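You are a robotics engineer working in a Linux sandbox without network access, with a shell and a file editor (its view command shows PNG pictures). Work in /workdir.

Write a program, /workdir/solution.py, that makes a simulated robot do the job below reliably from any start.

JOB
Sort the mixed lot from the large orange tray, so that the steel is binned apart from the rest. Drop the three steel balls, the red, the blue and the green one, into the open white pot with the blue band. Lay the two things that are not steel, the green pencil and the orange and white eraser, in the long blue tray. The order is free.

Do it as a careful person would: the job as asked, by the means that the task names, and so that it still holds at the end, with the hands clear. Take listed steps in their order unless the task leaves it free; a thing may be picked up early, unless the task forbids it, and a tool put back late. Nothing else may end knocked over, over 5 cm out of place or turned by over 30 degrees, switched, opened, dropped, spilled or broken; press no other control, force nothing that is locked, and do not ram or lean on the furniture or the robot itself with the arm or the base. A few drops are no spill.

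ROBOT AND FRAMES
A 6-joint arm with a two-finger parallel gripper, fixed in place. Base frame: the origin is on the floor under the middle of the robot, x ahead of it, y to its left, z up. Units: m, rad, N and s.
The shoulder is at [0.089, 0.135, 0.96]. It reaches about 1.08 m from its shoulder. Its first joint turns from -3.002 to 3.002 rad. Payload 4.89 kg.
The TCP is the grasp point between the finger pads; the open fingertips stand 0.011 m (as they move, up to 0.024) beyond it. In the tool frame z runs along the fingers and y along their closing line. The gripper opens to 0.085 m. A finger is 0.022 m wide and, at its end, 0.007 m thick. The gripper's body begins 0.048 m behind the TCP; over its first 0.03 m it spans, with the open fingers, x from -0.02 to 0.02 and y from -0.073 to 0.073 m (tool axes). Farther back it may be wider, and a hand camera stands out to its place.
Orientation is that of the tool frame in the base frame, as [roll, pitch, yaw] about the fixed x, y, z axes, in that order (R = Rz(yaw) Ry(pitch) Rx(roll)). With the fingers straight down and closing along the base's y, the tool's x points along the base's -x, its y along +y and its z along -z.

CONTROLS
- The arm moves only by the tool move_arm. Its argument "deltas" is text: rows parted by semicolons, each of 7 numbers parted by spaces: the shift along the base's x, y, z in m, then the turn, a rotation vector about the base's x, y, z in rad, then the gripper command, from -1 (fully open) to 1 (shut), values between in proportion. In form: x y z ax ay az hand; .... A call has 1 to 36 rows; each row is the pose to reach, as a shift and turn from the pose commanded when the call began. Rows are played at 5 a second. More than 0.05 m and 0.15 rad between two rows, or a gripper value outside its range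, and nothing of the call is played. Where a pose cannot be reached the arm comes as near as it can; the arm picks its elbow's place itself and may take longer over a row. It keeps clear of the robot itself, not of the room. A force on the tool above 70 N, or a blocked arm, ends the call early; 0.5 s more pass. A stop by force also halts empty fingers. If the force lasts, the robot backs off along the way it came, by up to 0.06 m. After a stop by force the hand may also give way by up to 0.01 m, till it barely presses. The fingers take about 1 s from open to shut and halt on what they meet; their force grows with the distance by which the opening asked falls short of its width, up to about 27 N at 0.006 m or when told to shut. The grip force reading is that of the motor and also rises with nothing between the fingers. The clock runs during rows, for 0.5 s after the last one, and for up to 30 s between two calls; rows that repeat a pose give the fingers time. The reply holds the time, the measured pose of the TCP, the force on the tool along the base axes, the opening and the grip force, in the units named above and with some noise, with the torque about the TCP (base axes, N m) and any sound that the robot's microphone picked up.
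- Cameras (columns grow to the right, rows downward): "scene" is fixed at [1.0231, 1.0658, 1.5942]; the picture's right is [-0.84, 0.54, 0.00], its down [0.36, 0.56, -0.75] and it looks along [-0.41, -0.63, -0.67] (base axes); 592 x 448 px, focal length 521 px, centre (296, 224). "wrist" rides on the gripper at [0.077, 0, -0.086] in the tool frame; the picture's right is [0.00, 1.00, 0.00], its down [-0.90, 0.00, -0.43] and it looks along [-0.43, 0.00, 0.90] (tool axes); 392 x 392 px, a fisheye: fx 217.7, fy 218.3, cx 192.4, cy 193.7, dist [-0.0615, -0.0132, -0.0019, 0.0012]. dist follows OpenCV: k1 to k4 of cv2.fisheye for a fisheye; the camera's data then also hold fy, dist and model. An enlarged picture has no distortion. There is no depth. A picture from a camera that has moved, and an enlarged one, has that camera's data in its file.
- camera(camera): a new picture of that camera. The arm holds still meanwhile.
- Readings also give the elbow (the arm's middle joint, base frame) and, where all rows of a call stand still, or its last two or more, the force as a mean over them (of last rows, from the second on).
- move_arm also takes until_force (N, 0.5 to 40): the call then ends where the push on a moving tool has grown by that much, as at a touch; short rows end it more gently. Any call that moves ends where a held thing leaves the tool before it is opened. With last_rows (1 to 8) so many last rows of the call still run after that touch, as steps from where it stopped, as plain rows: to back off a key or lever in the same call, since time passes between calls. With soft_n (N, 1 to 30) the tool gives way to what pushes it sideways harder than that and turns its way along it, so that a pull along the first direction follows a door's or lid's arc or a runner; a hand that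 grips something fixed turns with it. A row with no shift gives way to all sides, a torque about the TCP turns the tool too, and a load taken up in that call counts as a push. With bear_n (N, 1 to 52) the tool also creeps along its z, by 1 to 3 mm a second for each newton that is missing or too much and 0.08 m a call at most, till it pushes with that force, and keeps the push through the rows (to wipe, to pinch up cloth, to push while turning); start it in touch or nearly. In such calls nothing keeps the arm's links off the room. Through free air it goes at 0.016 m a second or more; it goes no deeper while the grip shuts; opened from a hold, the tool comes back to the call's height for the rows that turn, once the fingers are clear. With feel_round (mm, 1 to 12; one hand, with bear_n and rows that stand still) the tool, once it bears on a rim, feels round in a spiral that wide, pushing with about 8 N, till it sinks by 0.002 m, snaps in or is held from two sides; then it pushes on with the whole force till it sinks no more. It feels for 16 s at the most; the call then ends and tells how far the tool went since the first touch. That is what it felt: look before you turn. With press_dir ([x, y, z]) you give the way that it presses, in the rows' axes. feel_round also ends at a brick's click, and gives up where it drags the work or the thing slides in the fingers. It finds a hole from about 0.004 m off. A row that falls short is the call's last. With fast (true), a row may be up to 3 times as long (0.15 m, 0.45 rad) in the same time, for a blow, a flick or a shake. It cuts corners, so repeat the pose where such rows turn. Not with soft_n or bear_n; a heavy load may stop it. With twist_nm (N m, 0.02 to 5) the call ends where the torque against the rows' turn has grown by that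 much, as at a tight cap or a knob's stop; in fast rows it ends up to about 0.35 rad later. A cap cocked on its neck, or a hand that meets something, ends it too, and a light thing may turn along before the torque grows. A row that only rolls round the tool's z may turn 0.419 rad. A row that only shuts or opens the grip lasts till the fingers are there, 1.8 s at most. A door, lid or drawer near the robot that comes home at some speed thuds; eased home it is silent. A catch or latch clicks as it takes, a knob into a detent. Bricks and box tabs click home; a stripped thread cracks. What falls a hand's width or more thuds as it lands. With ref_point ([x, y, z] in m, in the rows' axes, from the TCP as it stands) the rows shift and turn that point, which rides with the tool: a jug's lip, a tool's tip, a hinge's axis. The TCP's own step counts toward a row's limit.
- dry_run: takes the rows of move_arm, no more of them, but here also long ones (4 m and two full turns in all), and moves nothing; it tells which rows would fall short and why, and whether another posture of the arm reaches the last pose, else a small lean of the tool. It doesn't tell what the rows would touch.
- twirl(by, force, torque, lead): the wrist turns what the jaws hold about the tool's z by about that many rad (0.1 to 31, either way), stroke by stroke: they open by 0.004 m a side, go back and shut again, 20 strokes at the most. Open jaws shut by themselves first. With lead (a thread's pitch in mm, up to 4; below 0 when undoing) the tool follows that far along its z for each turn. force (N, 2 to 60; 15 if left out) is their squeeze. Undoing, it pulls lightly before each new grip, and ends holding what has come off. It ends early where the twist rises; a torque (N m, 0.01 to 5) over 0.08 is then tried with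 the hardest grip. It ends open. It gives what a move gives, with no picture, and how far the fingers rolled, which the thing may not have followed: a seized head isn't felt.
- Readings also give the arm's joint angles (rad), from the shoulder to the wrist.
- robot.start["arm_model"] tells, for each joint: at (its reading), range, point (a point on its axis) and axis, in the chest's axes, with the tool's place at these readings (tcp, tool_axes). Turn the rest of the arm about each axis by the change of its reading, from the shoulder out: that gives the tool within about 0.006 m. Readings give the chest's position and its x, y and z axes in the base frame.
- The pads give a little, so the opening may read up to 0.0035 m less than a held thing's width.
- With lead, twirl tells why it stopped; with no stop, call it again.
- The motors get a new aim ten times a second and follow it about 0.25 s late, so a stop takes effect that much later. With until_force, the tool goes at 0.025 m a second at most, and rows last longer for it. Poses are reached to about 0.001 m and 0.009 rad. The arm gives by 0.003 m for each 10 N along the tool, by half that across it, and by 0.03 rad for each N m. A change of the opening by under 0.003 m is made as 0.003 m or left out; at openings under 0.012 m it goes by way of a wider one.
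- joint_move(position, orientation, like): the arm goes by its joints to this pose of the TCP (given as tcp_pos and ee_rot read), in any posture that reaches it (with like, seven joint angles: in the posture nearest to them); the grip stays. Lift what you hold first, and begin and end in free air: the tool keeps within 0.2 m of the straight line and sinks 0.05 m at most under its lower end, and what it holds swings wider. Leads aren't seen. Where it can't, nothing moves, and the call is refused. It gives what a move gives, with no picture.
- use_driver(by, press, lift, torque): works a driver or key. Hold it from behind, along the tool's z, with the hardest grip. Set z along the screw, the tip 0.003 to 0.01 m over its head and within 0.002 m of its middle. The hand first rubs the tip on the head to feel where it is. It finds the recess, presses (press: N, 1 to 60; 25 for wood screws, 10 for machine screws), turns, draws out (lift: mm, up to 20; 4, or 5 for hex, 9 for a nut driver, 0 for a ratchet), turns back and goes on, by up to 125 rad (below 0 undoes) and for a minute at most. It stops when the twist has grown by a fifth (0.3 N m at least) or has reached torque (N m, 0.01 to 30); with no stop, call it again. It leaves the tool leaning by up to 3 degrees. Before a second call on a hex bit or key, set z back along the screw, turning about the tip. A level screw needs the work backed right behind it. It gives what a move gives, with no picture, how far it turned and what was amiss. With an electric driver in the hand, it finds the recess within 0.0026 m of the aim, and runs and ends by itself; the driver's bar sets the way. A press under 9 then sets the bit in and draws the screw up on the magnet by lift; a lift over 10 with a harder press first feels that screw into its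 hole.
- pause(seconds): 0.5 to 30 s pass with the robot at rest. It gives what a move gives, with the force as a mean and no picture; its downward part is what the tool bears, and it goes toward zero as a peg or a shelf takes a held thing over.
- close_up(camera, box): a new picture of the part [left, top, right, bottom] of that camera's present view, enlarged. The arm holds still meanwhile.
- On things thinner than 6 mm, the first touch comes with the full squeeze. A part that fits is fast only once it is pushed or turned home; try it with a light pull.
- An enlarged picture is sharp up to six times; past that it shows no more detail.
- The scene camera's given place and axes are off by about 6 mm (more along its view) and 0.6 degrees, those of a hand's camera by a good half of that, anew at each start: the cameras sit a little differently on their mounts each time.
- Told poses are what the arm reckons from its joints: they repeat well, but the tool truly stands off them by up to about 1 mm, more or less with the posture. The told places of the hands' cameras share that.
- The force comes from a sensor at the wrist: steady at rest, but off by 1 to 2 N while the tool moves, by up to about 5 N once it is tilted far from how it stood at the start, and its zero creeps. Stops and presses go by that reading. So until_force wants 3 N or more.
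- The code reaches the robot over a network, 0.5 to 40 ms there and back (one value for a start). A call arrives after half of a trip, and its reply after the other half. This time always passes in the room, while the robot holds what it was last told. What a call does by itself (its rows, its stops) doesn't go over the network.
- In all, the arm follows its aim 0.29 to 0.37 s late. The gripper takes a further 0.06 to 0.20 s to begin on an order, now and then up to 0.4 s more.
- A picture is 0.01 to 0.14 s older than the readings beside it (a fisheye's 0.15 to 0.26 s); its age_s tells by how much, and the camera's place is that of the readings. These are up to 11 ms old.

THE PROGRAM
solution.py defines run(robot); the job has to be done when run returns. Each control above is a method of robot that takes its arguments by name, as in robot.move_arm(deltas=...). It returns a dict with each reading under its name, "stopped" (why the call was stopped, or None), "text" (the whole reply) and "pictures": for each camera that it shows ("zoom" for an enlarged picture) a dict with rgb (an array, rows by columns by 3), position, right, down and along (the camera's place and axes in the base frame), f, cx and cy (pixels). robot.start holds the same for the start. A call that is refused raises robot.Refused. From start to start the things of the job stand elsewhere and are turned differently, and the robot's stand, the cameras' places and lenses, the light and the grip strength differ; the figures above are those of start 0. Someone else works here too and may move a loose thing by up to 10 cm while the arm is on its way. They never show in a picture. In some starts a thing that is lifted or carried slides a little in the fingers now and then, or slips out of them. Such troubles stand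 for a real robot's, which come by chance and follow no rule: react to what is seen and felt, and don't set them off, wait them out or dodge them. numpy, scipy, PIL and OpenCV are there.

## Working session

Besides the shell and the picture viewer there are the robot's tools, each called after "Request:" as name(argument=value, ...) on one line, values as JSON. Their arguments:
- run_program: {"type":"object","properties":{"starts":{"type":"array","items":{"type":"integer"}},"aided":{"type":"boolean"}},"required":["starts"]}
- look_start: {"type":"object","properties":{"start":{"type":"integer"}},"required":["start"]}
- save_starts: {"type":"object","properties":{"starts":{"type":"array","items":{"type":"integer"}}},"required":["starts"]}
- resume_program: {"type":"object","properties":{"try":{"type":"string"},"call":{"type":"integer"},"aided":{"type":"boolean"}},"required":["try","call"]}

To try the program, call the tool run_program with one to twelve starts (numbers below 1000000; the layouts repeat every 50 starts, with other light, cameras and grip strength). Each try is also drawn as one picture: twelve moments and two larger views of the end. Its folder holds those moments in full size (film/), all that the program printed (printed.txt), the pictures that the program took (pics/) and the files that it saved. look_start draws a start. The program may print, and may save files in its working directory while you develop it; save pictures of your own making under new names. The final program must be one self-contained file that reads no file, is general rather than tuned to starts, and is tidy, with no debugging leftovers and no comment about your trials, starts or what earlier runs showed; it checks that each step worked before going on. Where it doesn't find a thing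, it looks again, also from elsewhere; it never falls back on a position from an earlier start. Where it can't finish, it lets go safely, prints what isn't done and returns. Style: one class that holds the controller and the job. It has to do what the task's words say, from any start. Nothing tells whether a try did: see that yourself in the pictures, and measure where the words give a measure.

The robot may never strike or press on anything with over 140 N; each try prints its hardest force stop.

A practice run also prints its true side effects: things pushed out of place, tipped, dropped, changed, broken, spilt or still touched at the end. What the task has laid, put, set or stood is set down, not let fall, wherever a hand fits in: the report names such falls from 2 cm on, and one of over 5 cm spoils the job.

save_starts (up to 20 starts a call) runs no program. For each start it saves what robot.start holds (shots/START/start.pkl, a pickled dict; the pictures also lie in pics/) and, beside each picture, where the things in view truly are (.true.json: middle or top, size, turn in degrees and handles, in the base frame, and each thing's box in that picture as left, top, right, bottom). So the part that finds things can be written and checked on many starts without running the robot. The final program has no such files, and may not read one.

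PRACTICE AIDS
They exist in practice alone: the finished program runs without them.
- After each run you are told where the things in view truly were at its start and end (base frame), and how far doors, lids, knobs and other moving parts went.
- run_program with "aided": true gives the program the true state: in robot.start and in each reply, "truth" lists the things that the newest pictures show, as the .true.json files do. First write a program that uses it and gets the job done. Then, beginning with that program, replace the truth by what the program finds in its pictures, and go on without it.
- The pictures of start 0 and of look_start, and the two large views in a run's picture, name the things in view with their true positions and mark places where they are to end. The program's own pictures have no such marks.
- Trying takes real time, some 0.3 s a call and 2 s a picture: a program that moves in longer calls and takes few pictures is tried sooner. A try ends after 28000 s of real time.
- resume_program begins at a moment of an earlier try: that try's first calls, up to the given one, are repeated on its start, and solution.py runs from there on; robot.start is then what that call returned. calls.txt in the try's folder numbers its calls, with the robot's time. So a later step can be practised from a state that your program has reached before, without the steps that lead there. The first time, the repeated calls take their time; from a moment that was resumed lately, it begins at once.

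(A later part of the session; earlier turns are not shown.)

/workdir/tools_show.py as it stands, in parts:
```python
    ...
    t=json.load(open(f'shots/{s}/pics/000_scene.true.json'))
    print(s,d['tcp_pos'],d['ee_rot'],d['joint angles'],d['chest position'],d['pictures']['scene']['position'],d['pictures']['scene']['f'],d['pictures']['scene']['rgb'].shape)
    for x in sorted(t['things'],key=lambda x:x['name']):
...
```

View /workdir/pics/m0.png

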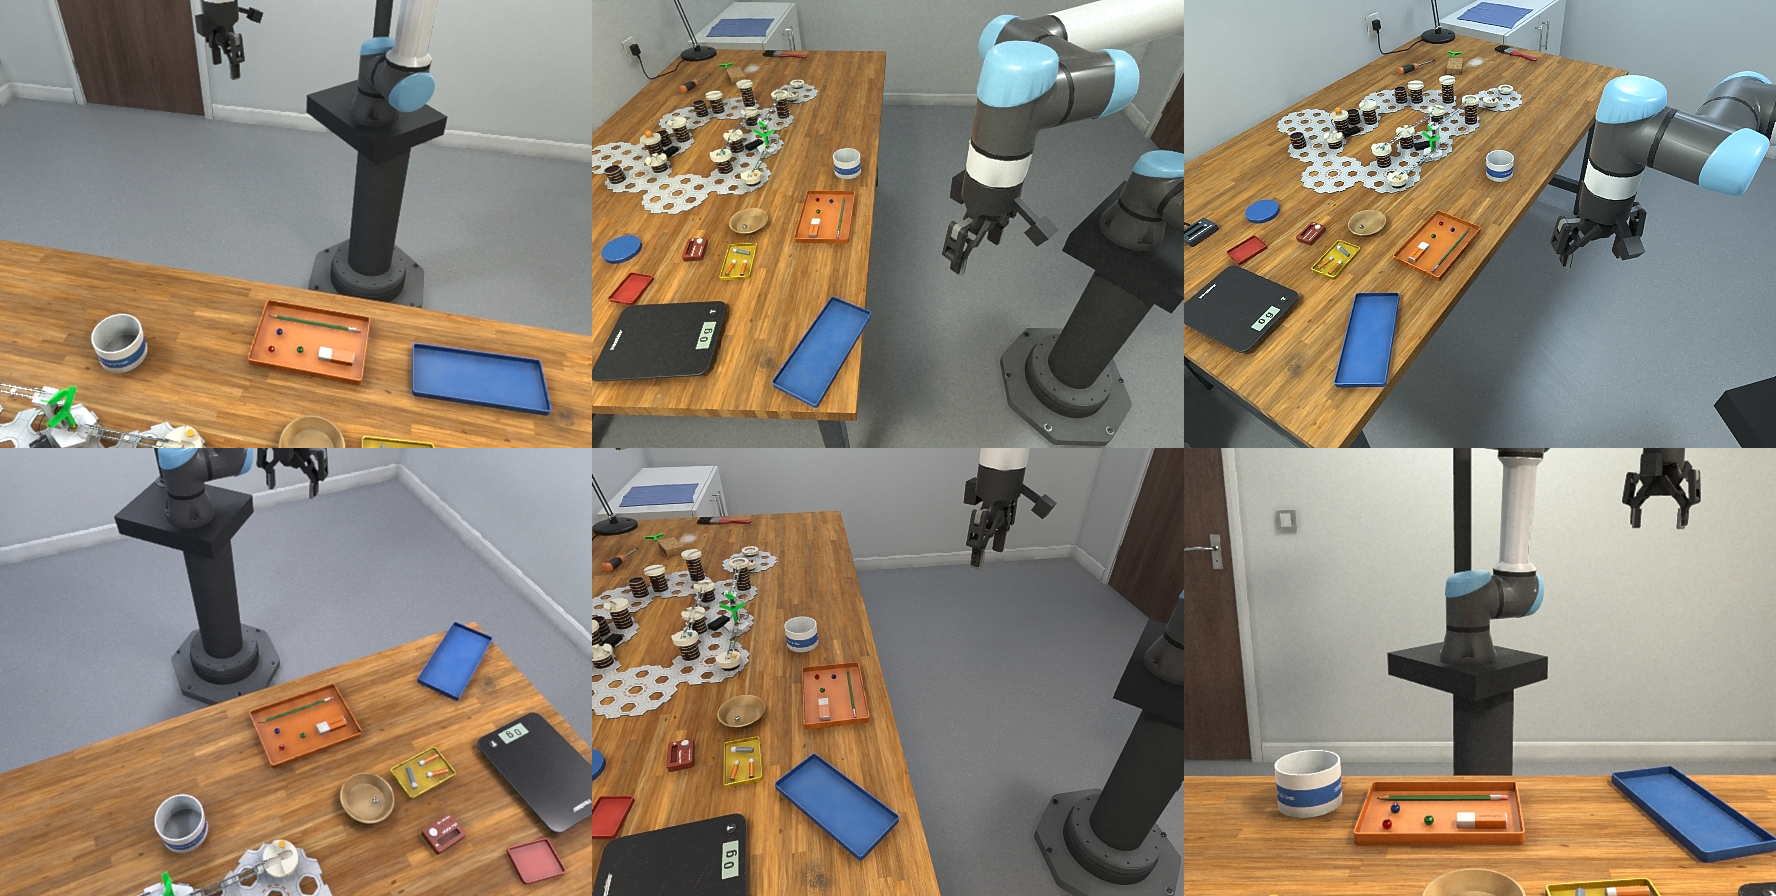

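View /workdir/pics/m1.png

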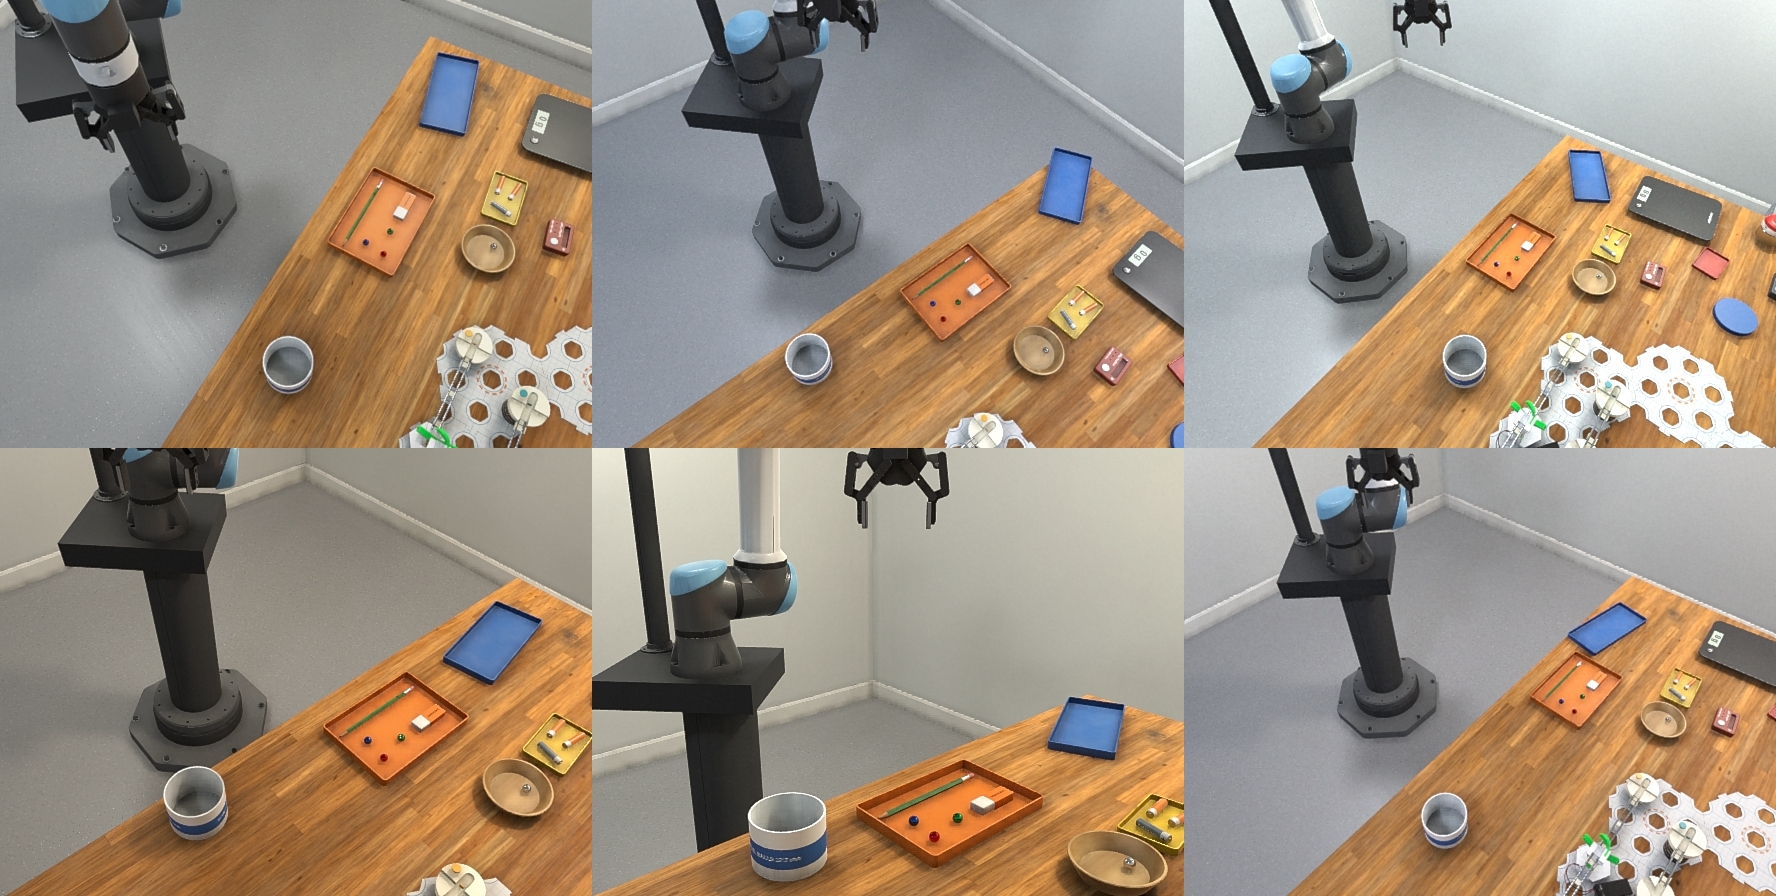

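```bash
cd /workdir; cat > solution.py <<'E'
import numpy as np, pickle
from scipy.spatial.transform import Rotation as Rot
DOWN=np.diag([-1.,1,-1])
def run(robot):
    S={'r':robot.start,'g':-1}
    log=[]
    def pose():
        r=S['r']; return np.array(r['tcp_pos']),Rot.from_euler('xyz',r['ee_rot']).as_matrix()
    def go(p,R,g=None,**kw):
        p0,R0=pose()
        if g is not None: S['g']=g
        d=np.array(p)-p0; w=Rot.from_matrix(R@R0.T).as_rotvec()
        n=int(max(np.linalg.norm(d)/0.04,np.linalg.norm(w)/0.14))+1
        rows=[list(d*k/n)+list(w*k/n)+[S['g']] for k in range(1,n+1)]
        rows+= [rows[-1]]*2
        r=robot.move_arm(deltas=';'.join(' '.join('%.5f'%v for v in x) for x in rows),**kw)
        S['r']=r
        print('go',np.round(p,4),r['text'].replace('\n',' | '),list(r['pictures']) if 'pictures' in r else None)
        return r
    def ori(yaw,tilt=0,az=0):
        return Rot.from_rotvec(tilt*np.array([np.sin(az),-np.cos(az),0])).as_matrix()@Rot.from_euler('z',yaw).as_matrix()@DOWN
    def shot(name,box=None,cam='wrist'):
        r=robot.camera(camera=cam) if box is None else robot.close_up(camera=cam,box=box)
        print(name,r.keys(),r['text'].replace('\n',' | '))
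        for k,p in r['pictures'].items(): print(k,{a:(b if a!='rgb' else b.shape) for a,b in p.items()})
        log.append((name,r))
    print(robot.start['truth'])
    print([m for m in dir(robot) if not m.startswith('_')])
    go([0.62,0.52,1.0],ori(0.75))
    shot('a'); shot('a_z',[96,40,296,240]); shot('a_z2',[50,0,340,200])
    go([0.62,0.52,0.95],ori(0.75+1.5))
    go([0.62,0.52,0.95],ori(0.75+2.6))
    shot('b'); shot('b_z',[96,40,296,240])
    go([0.70,0.56,0.89],ori(0.75+2.6),g=0.3)
    shot('c'); shot('c_z',[96,140,296,340])
    for g in [0.0,0.3,0.5,0.7,0.85,1.0]:
        go([0.70,0.56,0.89],ori(0.75+2.6),g=g)
        r=robot.pause(seconds=1); print(g,r['grip_width'],r['grasp_force'])
    shot('d'); shot('s',[220,180,400,400],'scene')
    for k in range(3):
        p0,R0=pose()
        r=go(p0+[0,0,-0.075 if k==0 else -0.015],R0,until_force=4)
        r=robot.pause(seconds=0.5); S['r']=r; print(r['text'])
        p0,R0=pose()
        go(p0+[0,0,0.01],R0,g=[0.6,0.3,0.3][k])
        r=robot.pause(seconds=1); S['r']=r
    go([0.62,0.52,1.0],ori(0.75+2.6))
    print(robot.dry_run(deltas='0.3 -0.1 -0.1 0 0 0 1')['text'])
    pickle.dump(log,open('log.pkl','wb'))
E
```

```text
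(no output)
```

Request:
run_program(starts=[0], aided=true)

```text
start 0: the program ran to its end; ended at 49 s after 39 calls; force stops 0; side effects: none; picture: runs/004_start0/film.png
truly, at the start (base frame, m): red ball middle [0.76, 0.57, 0.808], turned -45.0 degrees; ball pot middle [0.984, 0.43, 0.83], turned 38.0 degrees; blue ball middle [0.728, 0.545, 0.808], turned -45.0 degrees; green ball middle [0.717, 0.598, 0.808], turned -45.0 degrees; eraser middle [0.671, 0.644, 0.808], turned -45.0 degrees; blue rail tray top [0.493, 0.808, 0.802], turned -42.0 degrees; pencil middle [0.661, 0.562, 0.806], turned -45.0 degrees
truly, at the end (base frame, m): red ball middle [0.76, 0.57, 0.808], turned -45.0 degrees; ball pot middle [0.984, 0.43, 0.83], turned 38.0 degrees; blue ball middle [0.728, 0.545, 0.808], turned -45.0 degrees; green ball middle [0.717, 0.598, 0.808], turned -45.0 degrees; eraser middle [0.672, 0.644, 0.808], turned -45.0 degrees; blue rail tray top [0.493, 0.808, 0.802], turned -42.0 degrees; pencil middle [0.661, 0.562, 0.806], turned -45.0 degrees; orange block tray middle [0.689, 0.591, 0.808], turned -45.0 degrees; wooden ball dish middle [0.802, 0.76, 0.811], turned -45.0 degrees; silver ball middle [0.799, 0.777, 0.811], turned -45.0 degrees; blue rail tray middle [0.493, 0.808, 0.807], turned -42.0 degrees; grey battery middle [0.725, 0.828, 0.807], turned 33.0 degrees; orange battery middle [0.674, 0.849, 0.807], turned -41.0 degrees; yellow battery tray middle [0.703, 0.845, 0.805], turned -39.0 degrees; yellow release key middle [0.952, 0.654, 0.838], slid to -0.0 (shut 0.0, open 0.005); orange battery middle [0.696, 0.871, 0.807], turned -53.0 degrees
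truly, parts that move: yellow release key slides from 0 (shut) to 5 (open) mm: -0 at the start, -0 to -0 on the way, -0 at the end
| joint angles: [0.56, 1.016, 0.0, 0.829, 1.848, 1.569, -2.793] | elbow: [0.362, 0.1981, 1.184] | joints allow a turn about the tool's z of: [5.76, -0.175] | chest position: [0.0, 0.0, 0.96] | chest axes: [[1.0, 0.0, 0.0], [0.0, 1.0, 0.0], [0.0, 0.0, 1.0]] []
go [0.6994 0.5602 0.8214] clock: 42.8 | tcp_pos: [0.6995, 0.5603, 0.8259] | ee_rot: [-3.138, -0.002, 0.211] | wrist_force: [0.4, -0.2, 1.1] | moment: [0.03, 0.02, 0.01] | grip_width: 0.0301 | grasp_force: 0.0 | joint angles: [0.56, 1.026, 0.0, 0.838, 1.866, 1.569, -2.793] | elbow: [0.3641, 0.1989, 1.1801] | joints allow a turn about the tool's z of: [5.76, -0.175] | chest position: [0.0, 0.0, 0.96] | chest axes: [[1.0, 0.0, 0.0], [0.0, 1.0, 0.0], [0.0, 0.0, 1.0]] | stopped in row 2: the force on the tool changed by as much as was asked; the commanded pose now lies on the row's line, as far along as the tool got []
clock: 43.8
tcp_pos: [0.6995, 0.5603, 0.8259]
ee_rot: [-3.138, -0.003, 0.211]
wrist_force: [0.4, -0.2, 0.4]
mean force: [0.16, -0.24, 0.73]
moment: [0.02, 0.03, 0.01]
grip_width: 0.0301
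grasp_force: 0.0
joint angles: [0.56, 1.025, 0.0, 0.84, 1.868, 1.569, -2.793]
elbow: [0.364, 0.1991, 1.181]
chest position: [0.0, 0.0, 0.96]
chest axes: [[1.0, 0.0, 0.0], [0.0, 1.0, 0.0], [0.0, 0.0, 1.0]]
go [0.6995 0.5603 0.8359] clock: 45.1 | tcp_pos: [0.6994, 0.5601, 0.8358] | ee_rot: [-3.138, -0.003, 0.211] | wrist_force: [0.0, -0.1, 0.1] | mean force: [-0.15, -0.32, 0.18] | moment: [0.01, -0.01, -0.01] | grip_width: 0.0301 | grasp_force: 0.0 | joint angles: [0.56, 1.016, 0.0, 0.831, 1.85, 1.569, -2.793] | elbow: [0.362, 0.198, 1.1839] | joints allow a turn about the tool's z of: [5.76, -0.175] | chest position: [0.0, 0.0, 0.96] | chest axes: [[1.0, 0.0, 0.0], [0.0, 1.0, 0.0], [0.0, 0.0, 1.0]] []
go [0.62 0.52 1.  ] clock: 48.8 | tcp_pos: [0.62, 0.5198, 1.0003] | ee_rot: [3.14, 0.0, 0.211] | wrist_force: [0.3, 0.0, 0.1] | mean force: [-0.5, -0.58, 0.31] | moment: [0.01, 0.04, -0.01] | grip_width: 0.0301 | grasp_force: 0.1 | joint angles: [0.572, 0.67, 0.0, 1.031, 1.7, 1.573, -2.78] | elbow: [0.2779, 0.1491, 1.2931] | joints allow a turn about the tool's z of: [5.76, -0.175] | chest position: [0.0, 0.0, 0.96] | chest axes: [[1.0, 0.0, 0.0], [0.0, 1.0, 0.0], [0.0, 0.0, 1.0]] []
would fall short: row 1 (row 1: joint 3 at its end (1 is at the shoulder); short by 0.084 m and 0.0 rad; no clear posture reaches the last pose from here; it does with the tool turned by [0.105, -0.506, 0.0] rad about the base axes)
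```

```bash
cd /workdir; ls -R runs/004_start0; cat runs/004_start0/calls.txt | cut -c1-150 | head -8; sed -e 's/| joint angles.*chest axes: \[\[1.0, 0.0, 0.0\], \[0.0, 1.0, 0.0\], \[0.0, 0.0, 1.0\]\]//' runs/004_start0/printed.txt | cut -c1-420 | head -90
```

```text
runs/004_start0:
calls.txt
film
film.png
log.pkl
pics
printed.txt
solution.py

runs/004_start0/film:
00_0s.png
01_7s.png
02_13s.png
03_13s.png
04_19s.png
05_24s.png
06_32s.png
07_38s.png
08_43s.png
09_43s.png
10_49s.png
11_49s.png

runs/004_start0/pics:
000_scene.json
000_scene.png
000_wrist.json
000_wrist.png
002_wrist.json
002_wrist.png
003_zoom.json
003_zoom.png
004_zoom.json
004_zoom.png
008_wrist.json
008_wrist.png
009_zoom.json
009_zoom.png
011_wrist.json
011_wrist.png
012_zoom.json
012_zoom.png
028_wrist.json
028_wrist.png
029_zoom.json
029_zoom.png
1 3.7 s move_arm
2 3.8 s camera
3 3.8 s close_up
4 3.8 s close_up
5 7.1 s move_arm
6 9.8 s move_arm
7 9.9 s camera
8 9.9 s close_up
[{'name': 'red ball', 'centre': [0.76, 0.57, 0.808], 'size': [0.013, 0.013, 0.013], 'yaw': -45.0, 'tilt': 0, 'foot_top_z': [0.802, 0.815]}, {'name': 'ball pot', 'centre': [0.984, 0.43, 0.83], 'size': [0.083, 0.083, 0.06], 'yaw': 38.0, 'tilt': 0, 'foot_top_z': [0.8, 0.86]}, {'name': 'blue ball', 'centre': [0.728, 0.545, 0.808], 'size': [0.013, 0.013, 0.013], 'yaw': -45.0, 'tilt': 0, 'foot_top_z': [0.802, 0.815]}, {'na
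['Refused', 'start']
go [0.62 0.52 1.  ] clock: 3.7 | tcp_pos: [0.6201, 0.5199, 1.0] | ee_rot: [3.138, 0.0, -2.393] | wrist_force: [-0.3, -0.5, 0.1] | mean force: [-0.26, 0.19, 0.34] | moment: [0.08, -0.05, 0.01] | grip_width: 0.0853 | grasp_force: 0.0 | joint angles: [0.571, 0.67, 0.0, 1.031, 1.7, 1.567, -0.178] | elbow: [0.278, 0.149, 1.2931] | joints allow a turn about the tool's z of: [3.142, -2.793] | chest position: [0.0, 0.0, 0.96
a dict_keys(['stopped', 'text', 'taken', 'truth', 'pictures']) taken
wrist {'position': array([0.5646, 0.4673, 1.086 ]), 'right': array([-0.6804,  0.7328,  0.0028]), 'down': array([0.6628, 0.6137, 0.429 ]), 'along': array([ 0.3127,  0.2938, -0.9032]), 'f': 217.7, 'cx': 192.4, 'cy': 193.7, 'fy': 218.3, 'dist': array([-0.0615, -0.0132, -0.0019,  0.0012]), 'model': 'fisheye', 'age_s': 0.232, 'rgb': (392, 392, 3)}
a_z dict_keys(['stopped', 'text', '1.33 times; it has an f, cx and cy of its own', 'truth', 'pictures']) 1.33 times; it has an f, cx and cy of its own
zoom {'position': array([0.5646, 0.4673, 1.086 ]), 'right': array([-0.6803,  0.7328,  0.0028]), 'down': array([0.6628, 0.6136, 0.4291]), 'along': array([ 0.3127,  0.2939, -0.9032]), 'f': 288.9, 'cx': 186.4, 'cy': 313.2, 'age_s': 0.228, 'rgb': (392, 392, 3)}
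a_z2 dict_keys(['stopped', 'text', '0.42 times; it has an f, cx and cy of its own', 'truth', 'pictures']) 0.42 times; it has an f, cx and cy of its own
zoom {'position': array([0.5646, 0.4673, 1.086 ]), 'right': array([-0.6803,  0.7328,  0.0029]), 'down': array([0.6628, 0.6135, 0.4291]), 'along': array([ 0.3127,  0.2939, -0.9032]), 'f': 91.4, 'cx': 195.8, 'cy': 195.8, 'age_s': 0.225, 'rgb': (392, 392, 3)}
go [0.62 0.52 0.95] clock: 7.1 | tcp_pos: [0.6197, 0.5193, 0.95] | ee_rot: [-3.14, 0.0, -0.892] | wrist_force: [0.0, -0.3, 0.5] | mean force: [0.02, -0.26, 0.42] | moment: [0.04, 0.01, 0.02] | grip_width: 0.0853 | grasp_force: 0.1  []
go [0.62 0.52 0.95] clock: 9.8 | tcp_pos: [0.6201, 0.5204, 0.9501] | ee_rot: [-3.141, 0.0, 0.211] | wrist_force: [-0.4, 0.2, 0.3] | mean force: [-0.2, 0.09, 0.2] | moment: [-0.02, -0.06, 0.01] | grip_width: 0.0853 | grasp_force: 0.1  []
b dict_keys(['stopped', 'text', 'taken', 'truth', 'pictures']) taken
wrist {'position': array([0.6956, 0.5363, 1.0363]), 'right': array([ 2.093e-01, -9.779e-01,  9.000e-04]), 'down': array([-0.8828, -0.1886,  0.4304]), 'along': array([-0.4206, -0.0909, -0.9026]), 'f': 217.7, 'cx': 192.4, 'cy': 193.7, 'fy': 218.3, 'dist': array([-0.0615, -0.0132, -0.0019,  0.0012]), 'model': 'fisheye', 'age_s': 0.199, 'rgb': (392, 392, 3)}
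b_z dict_keys(['stopped', 'text', '1.33 times; it has an f, cx and cy of its own', 'truth', 'pictures']) 1.33 times; it has an f, cx and cy of its own
zoom {'position': array([0.6956, 0.5363, 1.0363]), 'right': array([ 2.093e-01, -9.779e-01,  9.000e-04]), 'down': array([-0.8828, -0.1886,  0.4303]), 'along': array([-0.4206, -0.0908, -0.9026]), 'f': 288.9, 'cx': 186.4, 'cy': 313.2, 'age_s': 0.219, 'rgb': (392, 392, 3)}
go [0.7  0.56 0.89] clock: 11.6 | tcp_pos: [0.6998, 0.5601, 0.8897] | ee_rot: [-3.138, -0.002, 0.211] | wrist_force: [0.3, -0.4, 0.1] | mean force: [0.46, 0.1, 0.21] | moment: [0.04, 0.04, 0.0] | grip_width: 0.0295 | grasp_force: 0.1  []
c dict_keys(['stopped', 'text', 'taken', 'truth', 'pictures']) taken
wrist {'position': array([0.7753, 0.5759, 0.976 ]), 'right': array([ 0.209 , -0.978 , -0.0023]), 'down': array([-0.8833, -0.1897,  0.4288]), 'along': array([-0.4198, -0.0876, -0.9034]), 'f': 217.7, 'cx': 192.4, 'cy': 193.7, 'fy': 218.3, 'dist': array([-0.0615, -0.0132, -0.0019,  0.0012]), 'model': 'fisheye', 'age_s': 0.223, 'rgb': (392, 392, 3)}
c_z dict_keys(['stopped', 'text', '1.38 times; it has an f, cx and cy of its own', 'truth', 'pictures']) 1.38 times; it has an f, cx and cy of its own
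zoom {'position': array([0.7753, 0.5759, 0.976 ]), 'right': array([ 0.209 , -0.978 , -0.0023]), 'down': array([-0.8833, -0.1897,  0.4287]), 'along': array([-0.4197, -0.0876, -0.9035]), 'f': 299.5, 'cx': 186.5, 'cy': 93.2, 'age_s': 0.22, 'rgb': (392, 392, 3)}
go [0.7  0.56 0.89] clock: 13.0 | tcp_pos: [0.7003, 0.5597, 0.8899] | ee_rot: [3.138, 0.003, 0.203] | wrist_force: [-0.7, -0.4, 0.4] | mean force: [-0.61, -0.51, 0.36] | moment: [0.06, -0.11, 0.01] | grip_width: 0.0428 | grasp_force: 0.0  []
0.0 0.0428 0.1
go [0.7  0.56 0.89] clock: 15.8 | tcp_pos: [0.6997, 0.5604, 0.8902] | ee_rot: [-3.138, -0.002, 0.211] | wrist_force: [0.2, -0.4, -0.3] | mean force: [-0.15, -0.39, -0.1] | moment: [0.05, 0.04, -0.01] | grip_width: 0.0295 | grasp_force: 0.0  []
0.3 0.0295 0.0
go [0.7  0.56 0.89] clock: 18.6 | tcp_pos: [0.7005, 0.5597, 0.8902] | ee_rot: [3.138, 0.003, 0.211] | wrist_force: [-0.2, -0.6, -0.3] | mean force: [-0.07, -0.53, -0.06] | moment: [0.08, -0.02, 0.0] | grip_width: 0.0217 | grasp_force: 0.2  []
0.5 0.0217 0.2
go [0.7  0.56 0.89] clock: 21.5 | tcp_pos: [0.6997, 0.5603, 0.8905] | ee_rot: [-3.138, -0.002, 0.202] | wrist_force: [0.3, -0.5, 0.3] | mean force: [0.13, -0.36, 0.22] | moment: [0.06, 0.04, 0.0] | grip_width: 0.0127 | grasp_force: 0.2  []
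0.7 0.0127 0.2
go [0.7  0.56 0.89] clock: 24.3 | tcp_pos: [0.7007, 0.5596, 0.8891] | ee_rot: [3.138, 0.004, 0.211] | wrist_force: [-0.3, -0.4, 0.7] | mean force: [-0.2, -0.44, 0.49] | moment: [0.07, -0.04, 0.01] | grip_width: 0.0056 | grasp_force: 0.1  []
0.85 0.0056 0.1
go [0.7  0.56 0.89] clock: 27.1 | tcp_pos: [0.6998, 0.5602, 0.8904] | ee_rot: [-3.138, -0.002, 0.211] | wrist_force: [0.0, 0.2, -0.2] | mean force: [-0.08, -0.02, -0.08] | moment: [-0.02, -0.01, 0.01] | grip_width: 0.0 | grasp_force: 22.1  []
1.0 0.0 22.0
d dict_keys(['stopped', 'text', 'taken', 'truth', 'pictures']) taken
wrist {'position': array([0.7751, 0.5758, 0.9765]), 'right': array([ 0.2089, -0.978 , -0.0024]), 'down': array([-0.8836, -0.1898,  0.4281]), 'along': array([-0.4191, -0.0873, -0.9037]), 'f': 217.7, 'cx': 192.4, 'cy': 193.7, 'fy': 218.3, 'dist': array([-0.0615, -0.0132, -0.0019,  0.0012]), 'model': 'fisheye', 'age_s': 0.204, 'rgb': (392, 392, 3)}
s dict_keys(['stopped', 'text', '2.04 times; it has an f, cx and cy of its own', 'truth', 'pictures']) 2.04 times; it has an f, cx and cy of its own
zoom {'position': array([1.0231, 1.0658, 1.5942]), 'right': array([-0.8398,  0.5428,  0.    ]), 'down': array([ 0.3612,  0.5588, -0.7465]), 'along': array([-0.4053, -0.627 , -0.6653]), 'f': 1061.8, 'cx': 267.5, 'cy': 89.6, 'age_s': 0.103, 'rgb': (448, 592, 3)}
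go [0.6998 0.5602 0.8154] clock: 32.3 | tcp_pos: [0.6996, 0.5605, 0.8261] | ee_rot: [-3.138, -0.002, 0.211] | wrist_force: [0.2, 0.6, 1.4] | moment: [-0.04, 0.01, 0.01] | grip_width: 0.0 | grasp_force: 16.8  | stopped in row 2: the force on the tool changed by as much as was asked; the commanded pose now lies on the row's line, as far along as the tool got []
clock: 33.3
tcp_pos: [0.6996, 0.5605, 0.8262]
ee_rot: [-3.138, -0.002, 0.211]
wrist_force: [-0.1, 0.3, 0.7]
mean force: [0.08, 0.36, 0.89]
moment: [-0.03, -0.02, 0.02]
grip_width: 0.0
grasp_force: 17.0
joint angles: [0.56, 1.025, 0.0, 0.838, 1.866, 1.569, -2.793]
elbow: [0.364, 0.1989, 1.181]
chest position: [0.0, 0.0, 0.96]
chest axes: [[1.0, 0.0, 0.0], [0.0, 1.0, 0.0], [0.0, 0.0, 1.0]]
go [0.6996 0.5605 0.8362] clock: 34.6 | tcp_pos: [0.6995, 0.5601, 0.8359] | ee_rot: [-3.138, -0.002, 0.211] | wrist_force: [-0.1, -0.3, 0.2] | mean force: [-0.34, -0.23, 0.31] | moment: [0.04, -0.02, -0.01] | grip_width: 0.0167 | grasp_force: 0.0  []
go [0.6995 0.5601 0.8209] clock: 37.5 | tcp_pos: [0.6992, 0.5601, 0.8263] | ee_rot: [-3.138, -0.002, 0.211] | wrist_force: [0.3, 0.0, 1.3] | moment: [0.01, -0.01, 0.02] | grip_width: 0.0167 | grasp_force: 0.0  | stopped in row 2: the force on the tool changed by as much as was asked; the commanded pose now lies on the row's line, as far along as the tool got []
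clock: 38.5
tcp_pos: [0.6992, 0.5601, 0.8264]
ee_rot: [-3.138, -0.003, 0.211]
wrist_force: [0.0, -0.1, 0.5]
mean force: [0.13, -0.15, 0.67]
moment: [0.01, -0.02, 0.01]
grip_width: 0.0167
grasp_force: 0.0
joint angles: [0.56, 1.025, 0.0, 0.838, 1.866, 1.569, -2.793]
elbow: [0.3639, 0.199, 1.181]
chest position: [0.0, 0.0, 0.96]
chest axes: [[1.0, 0.0, 0.0], [0.0, 1.0, 0.0], [0.0, 0.0, 1.0]]
go [0.6992 0.5601 0.8364] clock: 39.9 | tcp_pos: [0.6994, 0.5602, 0.8365] | ee_rot: [-3.138, -0.003, 0.211] | wrist_force: [-0.1, -0.6, -0.6] | mean force: [-0.22, -0.5, -0.37] | moment: [0.09, 0.0, -0.01] | grip_width: 0.0301 | grasp_force: 0.1  []
go [0.6994 0.5602 0.8214] clock: 42.8 | tcp_pos: [0.6995, 0.5603, 0.8259] | ee_rot: [-3.138, -0.002, 0.211] | wrist_force: [0.4, -0.2, 1.1] | moment: [0.03, 0.02, 0.01] | grip_width: 0.0301 | grasp_force: 0.0  | stopped in row 2: the force on the tool changed by as much as was asked; the commanded pose now lies on the row's line, as far along as the tool got []
clock: 43.8
tcp_pos: [0.6995, 0.5603, 0.8259]
ee_rot: [-3.138, -0.003, 0.211]
wrist_force: [0.4, -0.2, 0.4]
mean force: [0.16, -0.24, 0.73]
moment: [0.02, 0.03, 0.01]
grip_width: 0.0301
grasp_force: 0.0
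joint angles: [0.56, 1.025, 0.0, 0.84, 1.868, 1.569, -2.793]
elbow: [0.364, 0.1991, 1.181]
chest position: [0.0, 0.0, 0.96]
chest axes: [[1.0, 0.0, 0.0], [0.0, 1.0, 0.0], [0.0, 0.0, 1.0]]
go [0.6995 0.5603 0.8359] clock: 45.1 | tcp_pos: [0.6994, 0.5601, 0.8358] | ee_rot: [-3.138, -0.003, 0.211] | wrist_force: [0.0, -0.1, 0.1] | mean force: [-0.15, -0.32, 0.18] | moment: [0.01, -0.01, -0.01] | grip_width: 0.0301 | grasp_force: 0.0  []
go [0.62 0.52 1.  ] clock: 48.8 | tcp_pos: [0.62, 0.5198, 1.0003] | ee_rot: [3.14, 0.0, 0.211] | wrist_force: [0.3, 0.0, 0.1] | mean force: [-0.5, -0.58, 0.31] | moment: [0.01, 0.04, -0.01] | grip_width: 0.0301 | grasp_force: 0.1  []
would fall short: row 1 (row 1: joint 3 at its end (1 is at the shoulder); short by 0.084 m and 0.0 rad; no clear posture reaches the last pose from here; it does with the tool turned by [0.105, -0.506, 0.0] rad about the base axes)
```

View /workdir/runs/004_start0/film.png

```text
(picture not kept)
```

```bash
cd /workdir; cat > mont.py <<'E'
import sys,cv2,numpy as np
def montage(ims,cols,out,size=None):
    if size: ims=[cv2.resize(i,(int(i.shape[1]*size/i.shape[0]),size),interpolation=cv2.INTER_CUBIC) for i in ims]
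    h=max(i.shape[0] for i in ims); w=max(i.shape[1] for i in ims)
    rows=(len(ims)+cols-1)//cols
    M=np.zeros((rows*h,cols*w,3),np.uint8)
    for k,i in enumerate(ims):
        if i.ndim==2: i=np.dstack([i]*3)
        M[k//cols*h:k//cols*h+i.shape[0],k%cols*w:k%cols*w+i.shape[1]]=i
    cv2.imwrite(out,M)
if __name__=='__main__':
    ims=[]
    for f in sys.argv[4:]:
        i=cv2.imread(f); cv2.putText(i,f.split('/')[-1][:-4],(2,12),0,0.45,(0,255,255),1); ims.append(i)
    montage(ims,int(sys.argv[2]),sys.argv[1],int(sys.argv[3]))
E
P=runs/004_start0/pics; python3 mont.py pics/a.png 3 520 $P/002_wrist.png $P/003_zoom.png $P/008_wrist.png $P/011_wrist.png $P/012_zoom.png $P/028_wrist.png; grep -o "joint angles.\{120\}" runs/004_start0/printed.txt | head -3
```

```text
joint angles: [0.571, 0.67, 0.0, 1.031, 1.7, 1.567, -0.178] | elbow: [0.278, 0.149, 1.2931] | joints allow a turn about the tool's z
joint angles: [0.571, 0.691, 0.0, 1.124, 1.817, 1.571, -1.679] | elbow: [0.2839, 0.1531, 1.2871] | joints allow a turn about the too
joint angles: [0.572, 0.695, 0.0, 1.119, 1.815, 1.571, -2.78] | elbow: [0.285, 0.1531, 1.2859] | joints allow a turn about the tool'
```

View /workdir/pics/a.png

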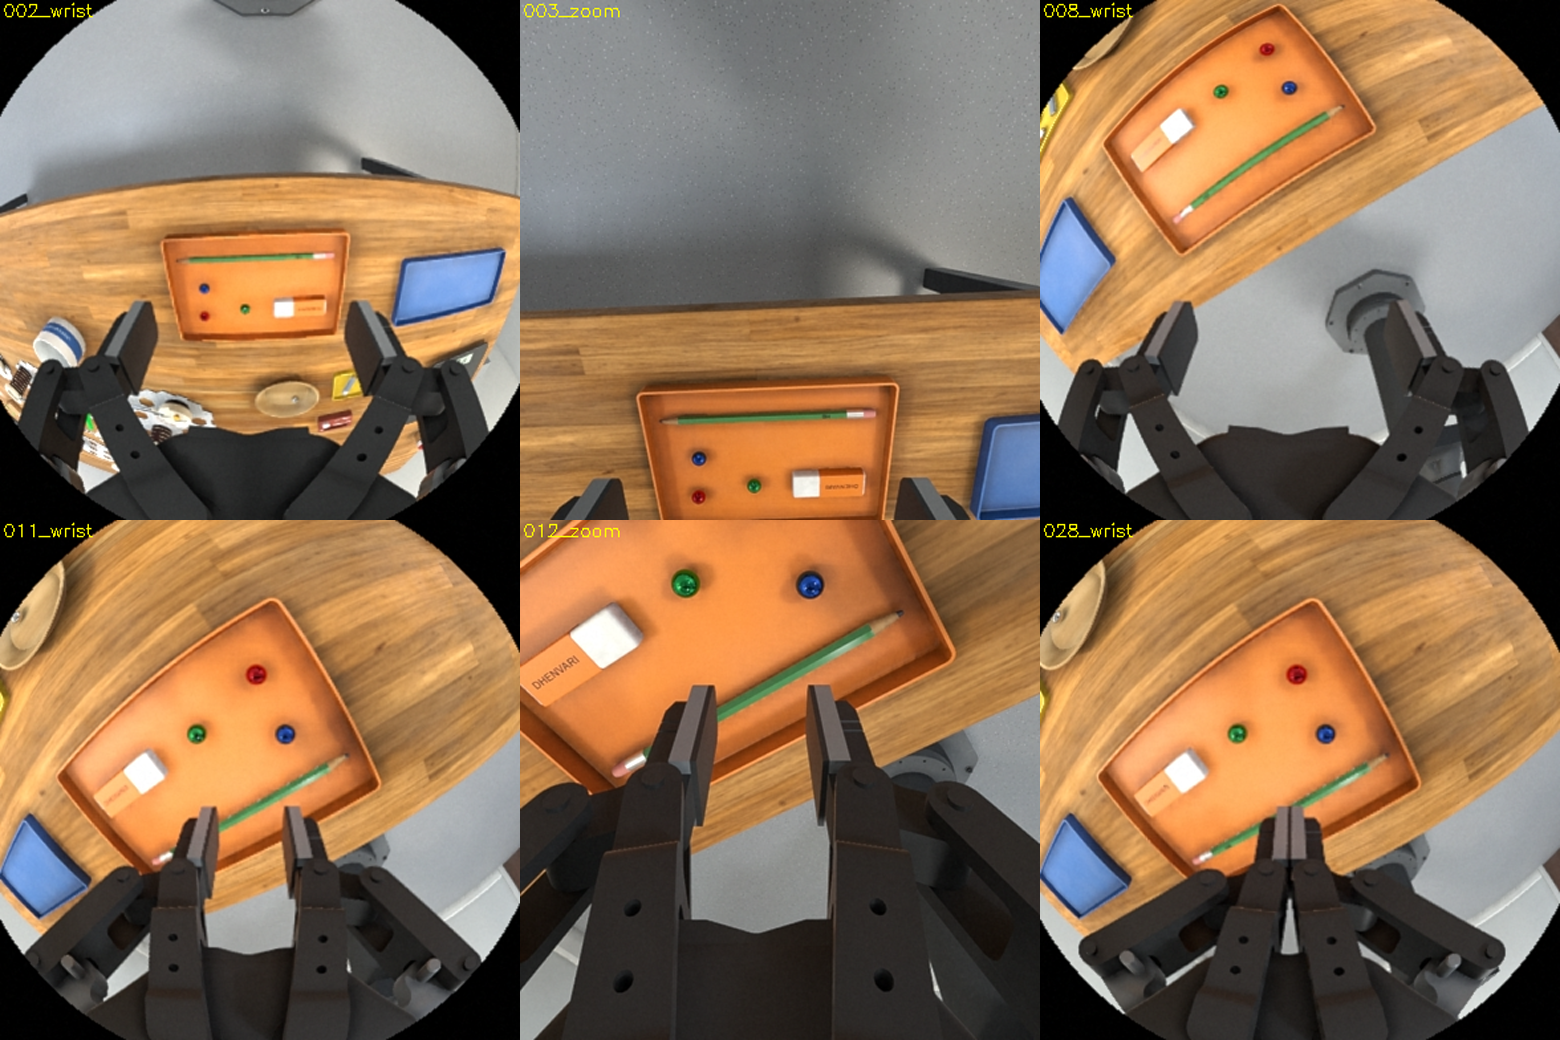

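```bash
cd /workdir; cat > aided.py <<'E'
import pickle
import numpy as np
from scipy.spatial.transform import Rotation

UP = np.array([0.0, 0.0, 1.0])
FULL = 0.0853


def unit(v):
    return v / np.linalg.norm(v)


def flat(a):
    return np.array([np.cos(a), np.sin(a), 0.0])


class Sorter:
    def __init__(self, robot):
        self.robot = robot
        self.state = robot.start
        self.aim = self.pose()
        self.opening = FULL
        m = robot.start["arm_model"]
        pt, ax = np.array(m["point"]), np.array(m["axis"])
        self.root = pt[0] + robot.start["chest position"]
        self.side = (pt[5] - pt[0]) @ ax[1]
        self.span = sum(np.linalg.norm(np.cross(pt[b] - pt[a], ax[1])) for a, b in ((1, 3), (3, 4)))
        self.wrist = abs((pt[6] - pt[5]) @ ax[5])
        self.hand = abs((m["tcp"] - pt[5]) @ ax[6])
        self.truth = {}
        self.log = []
        self.note(robot.start, 'start')

    def note(self, r, tag):
        for t in r.get('truth', []):
            c = np.array(t.get('centre', t.get('top')))
            old = self.truth.get(t['name'])
            if old is not None and np.linalg.norm(old[0][:2] - c[:2]) > 0.004 and 'battery' not in t['name']:
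                print(f"   [{self.state['clock']}] {tag}: {t['name']} {old[0]} {np.degrees(old[1]):.0f} -> {c} {t['yaw']} tilt {t.get('tilt')}")
            self.truth[t['name']] = (c, np.radians(t['yaw']))
        if r.get('pictures'):
            self.log.append(dict(tag=tag, pictures=r['pictures'], truth=r.get('truth'), pose=self.pose(), width=self.state['grip_width']))

    def look(self, tag, zoom=None):
        self.note(self.robot.camera(camera='wrist'), tag)
        if zoom is not None:
            self.note(self.robot.close_up(camera='wrist', box=zoom), tag + '_zoom')

    def pose(self):
        return np.array(self.state["tcp_pos"]), Rotation.from_euler("xyz", self.state["ee_rot"]).as_matrix()

    def arm_axes(self, p, z):
        w = p - self.hand * z - self.root
        swing = np.arctan2(w[1], w[0]) - np.arcsin(self.side / np.hypot(w[0], w[1]))
        across = flat(swing + np.pi / 2)
        out = unit(np.cross(z, across))
        return swing, out, np.linalg.norm(w - self.wrist * out - self.side * across)

    def roll(self, p, R):
        out = self.arm_axes(p, R[:, 2])[1]
        return np.arctan2(out @ R[:, 1], -out @ R[:, 0])

    def rolled(self, p, z, roll):
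        out = self.arm_axes(p, z)[1]
        x = -out * np.cos(roll) - np.cross(z, out) * np.sin(roll)
        return np.column_stack([x, np.cross(z, x), z])

    def reaches(self, p, R):
        return self.arm_axes(p, R[:, 2])[2] < self.span - 0.008 and abs(self.roll(p, R)) < 2.97

    def upright(self, heading):
        return np.column_stack([flat(heading), flat(heading - np.pi / 2), -UP])

    def leaned(self, point, R, held, back=0.04, least=0.0):
        swing = self.arm_axes(point, -UP)[0]
        for lean in np.arange(least, 0.9, 0.02):
            Rl = Rotation.from_rotvec(lean * flat(swing - np.pi / 2)).as_matrix() @ R
            p = point - Rl @ held
            if self.reaches(p, Rl) and self.reaches(p - back * Rl[:, 2], Rl):
                return p, Rl, lean
        return None

    def play(self, poses, **kw):
        grip = np.clip(1 - 2 * self.opening / FULL, -1, 1)
        while poses:
            p0, R0 = self.aim
            rows = []
            for p, R in poses[:36]:
                turn = Rotation.from_matrix(R @ R0.T).as_rotvec()
                if np.linalg.norm(turn) > 2.9:
                    break
                rows.append(" ".join(f"{v:.5f}" for v in (*(p - p0), *turn, grip)))
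            self.state = self.robot.move_arm(deltas=";".join(rows), **kw)
            self.note(self.state, 'move')
            self.aim, poses = poses[len(rows) - 1], poses[len(rows):]
            if self.state["stopped"] or np.linalg.norm(self.pose()[0] - self.aim[0]) > 0.005:
                if 'until_force' not in kw or 'as was asked' not in str(self.state['stopped']): print('  stop', self.state['clock'], self.state['stopped'], self.pose()[0], self.aim[0], self.state['grip_width'])
                self.aim = self.pose()
                return False
        return True

    def path(self, start, goal, step):
        (p0, R0), (p1, R1) = start, goal
        r0, r1 = self.roll(p0, R0), self.roll(p1, R1)
        turn = abs(r1 - r0) + np.linalg.norm(R1[:, 2] - R0[:, 2]) + 2 * np.linalg.norm(p1 - p0)
        n = int(max(np.linalg.norm(p1 - p0) / step, turn / 0.14)) + 1
        poses = []
        for s in np.arange(1, n + 1) / n:
            p, z = p0 + s * (p1 - p0), unit(R0[:, 2] + s * (R1[:, 2] - R0[:, 2]))
            poses.append((p, self.rolled(p, z, r0 + s * (r1 - r0))))
        return poses

    def move(self, *goals, step=0.04, **kw):
        poses = []
        for a, b in zip((self.aim,) + goals, goals):
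            poses += self.path(a, b, step)
        return self.play(poses + [poses[-1]], **kw)

    def grip(self, w):
        self.opening = w
        self.play([self.aim] * 3)

    def inside(self, p, R):
        p = p.copy()
        while self.arm_axes(p, R[:, 2])[2] > self.span - 0.006:
            p -= 0.002 * flat(self.arm_axes(p, R[:, 2])[0])
        return p, R

    def travel(self, goal, height, step=0.04):
        p0, R0 = self.aim
        p1, R1 = goal
        a = self.inside(np.array([p0[0], p0[1], max(p0[2], height)]), R0)
        b = self.inside(np.array([p1[0], p1[1], max(p1[2], height)]), R1)
        return self.move(a, b, goal, step=step)

    def view_pose(self, target, dist, roll):
        swing = self.arm_axes(target, -UP)[0]
        R = self.upright(swing + np.pi - roll)
        return self.leaned(target, R, np.array([0.077 - 0.28 * dist, 0, -0.086 + 0.96 * dist]), back=0)[:2]

    def pick(self, name):
        ball = 'ball' in name
        self.opening = {'pencil': 0.023, 'eraser': 0.04}.get(name, 0.03)
        last = None
        for k in range(4):
            c, yaw = self.truth[name]
            if last is not None and np.linalg.norm(c - last) < 0.002:
                break
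            last = c
            swing = self.arm_axes(c, -UP)[0]
            now = self.roll(*self.aim)
            if ball:
                h = swing + np.pi - np.sign(now) * 2.8
            else:
                h = min((yaw, yaw + np.pi), key=lambda h: abs(self.roll(c, self.upright(h)) - now))
            floor = c[2] - {'pencil': 0.004, 'eraser': 0.006}.get(name, 0.0064)
            p, R, lean = self.leaned(np.array([c[0], c[1], floor + 0.006]), self.upright(h), np.array([0, 0, 0.018]))
            self.travel((p - 0.03 * R[:, 2], R), 0.88)
            self.look('hover_' + name, [120, 130, 265, 275])
        self.move((p - 0.008 * R[:, 2], R), step=0.005, until_force=4)
        self.move((p + 0.005 * R[:, 2], R), step=0.002, until_force=3.5)
        touch = self.pose()[0]
        self.move((self.aim[0] + 0.001 * UP, R))
        self.grip(0)
        w = self.state['grip_width']
        print(name, 'lean %.2f' % lean, 'touch', touch, 'z', self.pose()[0][2], 'width', w, self.state['grasp_force'], self.state['wrist_force'])
        ok = self.move((p - 0.04 * R[:, 2], R), step=0.02)
        print('  lifted', self.state['grip_width'], self.state['grasp_force'])
        self.look('lift_' + name)
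        self.held = R.T @ (c - touch - 0.001 * UP)
        self.held[1] = 0
        self.held_R = R
        return ok and self.state['grip_width'] > 0.003

    def drop(self, name):
        last = None
        for k in range(4):
            c, _ = self.truth['ball pot']
            if last is not None and np.linalg.norm(c - last) < 0.002:
                break
            last = c
            swing = self.arm_axes(c, -UP)[0]
            h = swing + np.pi - np.sign(self.roll(*self.aim)) * 2.8
            p, R, lean = self.leaned(np.array([c[0], c[1], 0.838]), self.upright(h), self.held, back=0.06, least=0.1)
            if not self.travel((p - 0.055 / np.cos(lean) * R[:, 2], R), 0.905, step=0.025):
                return False
            self.look('pot_' + name)
        self.move((p, R), step=0.005, until_force=4)
        self.look('inpot_' + name)
        w = self.state['grip_width']
        self.grip(0.022)
        print('  drop lean %.2f' % lean, w, self.state['wrist_force'], self.state['joint angles'], self.state['text'].split('chest axes')[1][52:])
        self.move((p - 0.07 * R[:, 2], R), step=0.02)
        self.opening = FULL
        self.move(self.view_pose(np.array([c[0], c[1], 0.80]), 0.25, self.roll(*self.aim)))
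        self.look('potview_' + name, [130, 95, 255, 220])
        return True

    def lay(self, name):
        last = None
        for k in range(4):
            c, yaw = self.truth['blue rail tray']
            if last is not None and np.linalg.norm(c[:2] - last[:2]) < 0.002:
                break
            last = c
            n = flat(yaw + np.pi / 2)
            n = n * np.sign(n @ c)
            spot = c + n * (0.02 if name == 'eraser' else -0.02)
            spot[2] = 0.802 + (0.006 if name == 'eraser' else 0.004)
            now = self.roll(*self.aim)
            h = min((yaw, yaw + np.pi), key=lambda h: abs(self.roll(c, self.upright(h)) - now) + 10 * (abs(self.roll(c, self.upright(h))) > 2.9))
            p, R, lean = self.leaned(spot, self.upright(h), self.held)
            if not self.travel(self.inside(p + 0.05 * UP, R), 0.88, step=0.025):
                return False
            self.look('tray_' + name)
        self.move((p + 0.008 * UP, R), step=0.005, until_force=4)
        self.move((p - 0.005 * UP, R), step=0.002, until_force=3.5)
        print('  lay lean %.2f' % lean, self.pose()[0], p, self.state['grip_width'], self.state['wrist_force'])
        self.move((self.aim[0] + 0.001 * UP, R))
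        self.grip(self.state['grip_width'] + 0.012)
        self.move((p - 0.04 * R[:, 2], R), step=0.02)
        self.opening = FULL
        self.travel(self.view_pose(c, 0.25, self.roll(*self.aim)), 0.9)
        self.look('trayview_' + name, [90, 55, 295, 260])
        return True

    def work(self):
        c = (self.truth['pencil'][0] + self.truth['eraser'][0]) / 2 + [0.02, -0.015, 0]
        for roll in (0, 1.4, 2.8):
            self.travel(self.view_pose(c, 0.25, roll), 0.95)
            self.look('cal', [100, 65, 285, 250])
        for name in ('pencil', 'eraser', 'red ball', 'blue ball', 'green ball'):
            for k in range(3):
                if self.pick(name) and (self.drop if 'ball' in name else self.lay)(name):
                    break
                print('  LOST', name, self.state['text'].split('chest axes')[1][52:])
                self.opening = FULL
                p, R = self.aim
                self.travel(self.view_pose(np.array([p[0], p[1], 0.8]), 0.3, self.roll(p, R)), 0.92)
                self.look('lost_' + name)
                self.note(self.robot.camera(camera='scene'), 'lostscene')
                if self.truth[name][0][2] < 0.79: break


def run(robot):
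    s = Sorter(robot)
    try:
        s.work()
    finally:
        pickle.dump(s.log, open('log.pkl', 'wb'))
    print('\n' * 3)
E
cp aided.py solution.py
```

```text
(no output)
```

Request:
run_program(starts=[0], aided=true)

```text
start 0: the program crashed; ended at 4 s after 1 calls; force stops 0; side effects: none; picture: runs/005_start0/film.png
truly, at the start (base frame, m): red ball middle [0.76, 0.57, 0.808], turned -45.0 degrees; ball pot middle [0.984, 0.43, 0.83], turned 38.0 degrees; blue ball middle [0.728, 0.545, 0.808], turned -45.0 degrees; green ball middle [0.717, 0.598, 0.808], turned -45.0 degrees; eraser middle [0.671, 0.644, 0.808], turned -45.0 degrees; blue rail tray top [0.493, 0.808, 0.802], turned -42.0 degrees; pencil middle [0.661, 0.562, 0.806], turned -45.0 degrees
truly, at the end (base frame, m): red ball middle [0.76, 0.57, 0.808], turned -45.0 degrees; ball pot middle [0.984, 0.43, 0.83], turned 38.0 degrees; blue ball middle [0.728, 0.545, 0.808], turned -45.0 degrees; green ball middle [0.717, 0.598, 0.808], turned -45.0 degrees; eraser middle [0.671, 0.644, 0.808], turned -45.0 degrees; blue rail tray top [0.493, 0.808, 0.802], turned -42.0 degrees; pencil middle [0.661, 0.562, 0.806], turned -45.0 degrees; orange block tray middle [0.689, 0.591, 0.808], turned -45.0 degrees; wooden ball dish middle [0.802, 0.76, 0.811], turned -45.0 degrees; silver ball middle [0.799, 0.777, 0.811], turned -45.0 degrees; yellow release key middle [0.952, 0.654, 0.838], slid to -0.0 (shut 0.0, open 0.005); yellow battery tray middle [0.703, 0.845, 0.805], turned -39.0 degrees; orange battery middle [0.674, 0.849, 0.807], turned -41.0 degrees; start tile middle [0.968, 0.658, 0.825], turned -45.0 degrees; orange battery middle [0.696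, 0.871, 0.807], turned -53.0 degrees; riser block middle [0.968, 0.658, 0.806], turned -105.0 degrees
truly, parts that move: yellow release key slides from 0 (shut) to 5 (open) mm: -0 at the start, -0 to -0 on the way, -0 at the end
Traceback (most recent call last):
  File "solution.py", line 248, in run
    s.work()
    ~~~~~~^^
  File "solution.py", line 230, in work
    self.travel(self.view_pose(c, 0.25, roll), 0.95)
    ~~~~~~~~~~~^^^^^^^^^^^^^^^^^^^^^^^^^^^^^^^^^^^^^
  File "solution.py", line 134, in travel
    return self.move(a, b, goal, step=step)
           ~~~~~~~~~^^^^^^^^^^^^^^^^^^^^^^^
  File "solution.py", line 117, in move
    return self.play(poses + [poses[-1]], **kw)
           ~~~~~~~~~^^^^^^^^^^^^^^^^^^^^^^^^^^^
  File "solution.py", line 94, in play
    self.note(self.state, 'move')
    ~~~~~~~~~^^^^^^^^^^^^^^^^^^^^
  File "solution.py", line 40, in note
    self.truth[t['name']] = (c, np.radians(t['yaw']))
                                           ~^^^^^^^
KeyError: 'yaw'
```

```bash
cd /workdir; sed -i "s/t\['yaw'\]/t.get('yaw',0)/g" aided.py; cp aided.py solution.py
```

```text
(no output)
```

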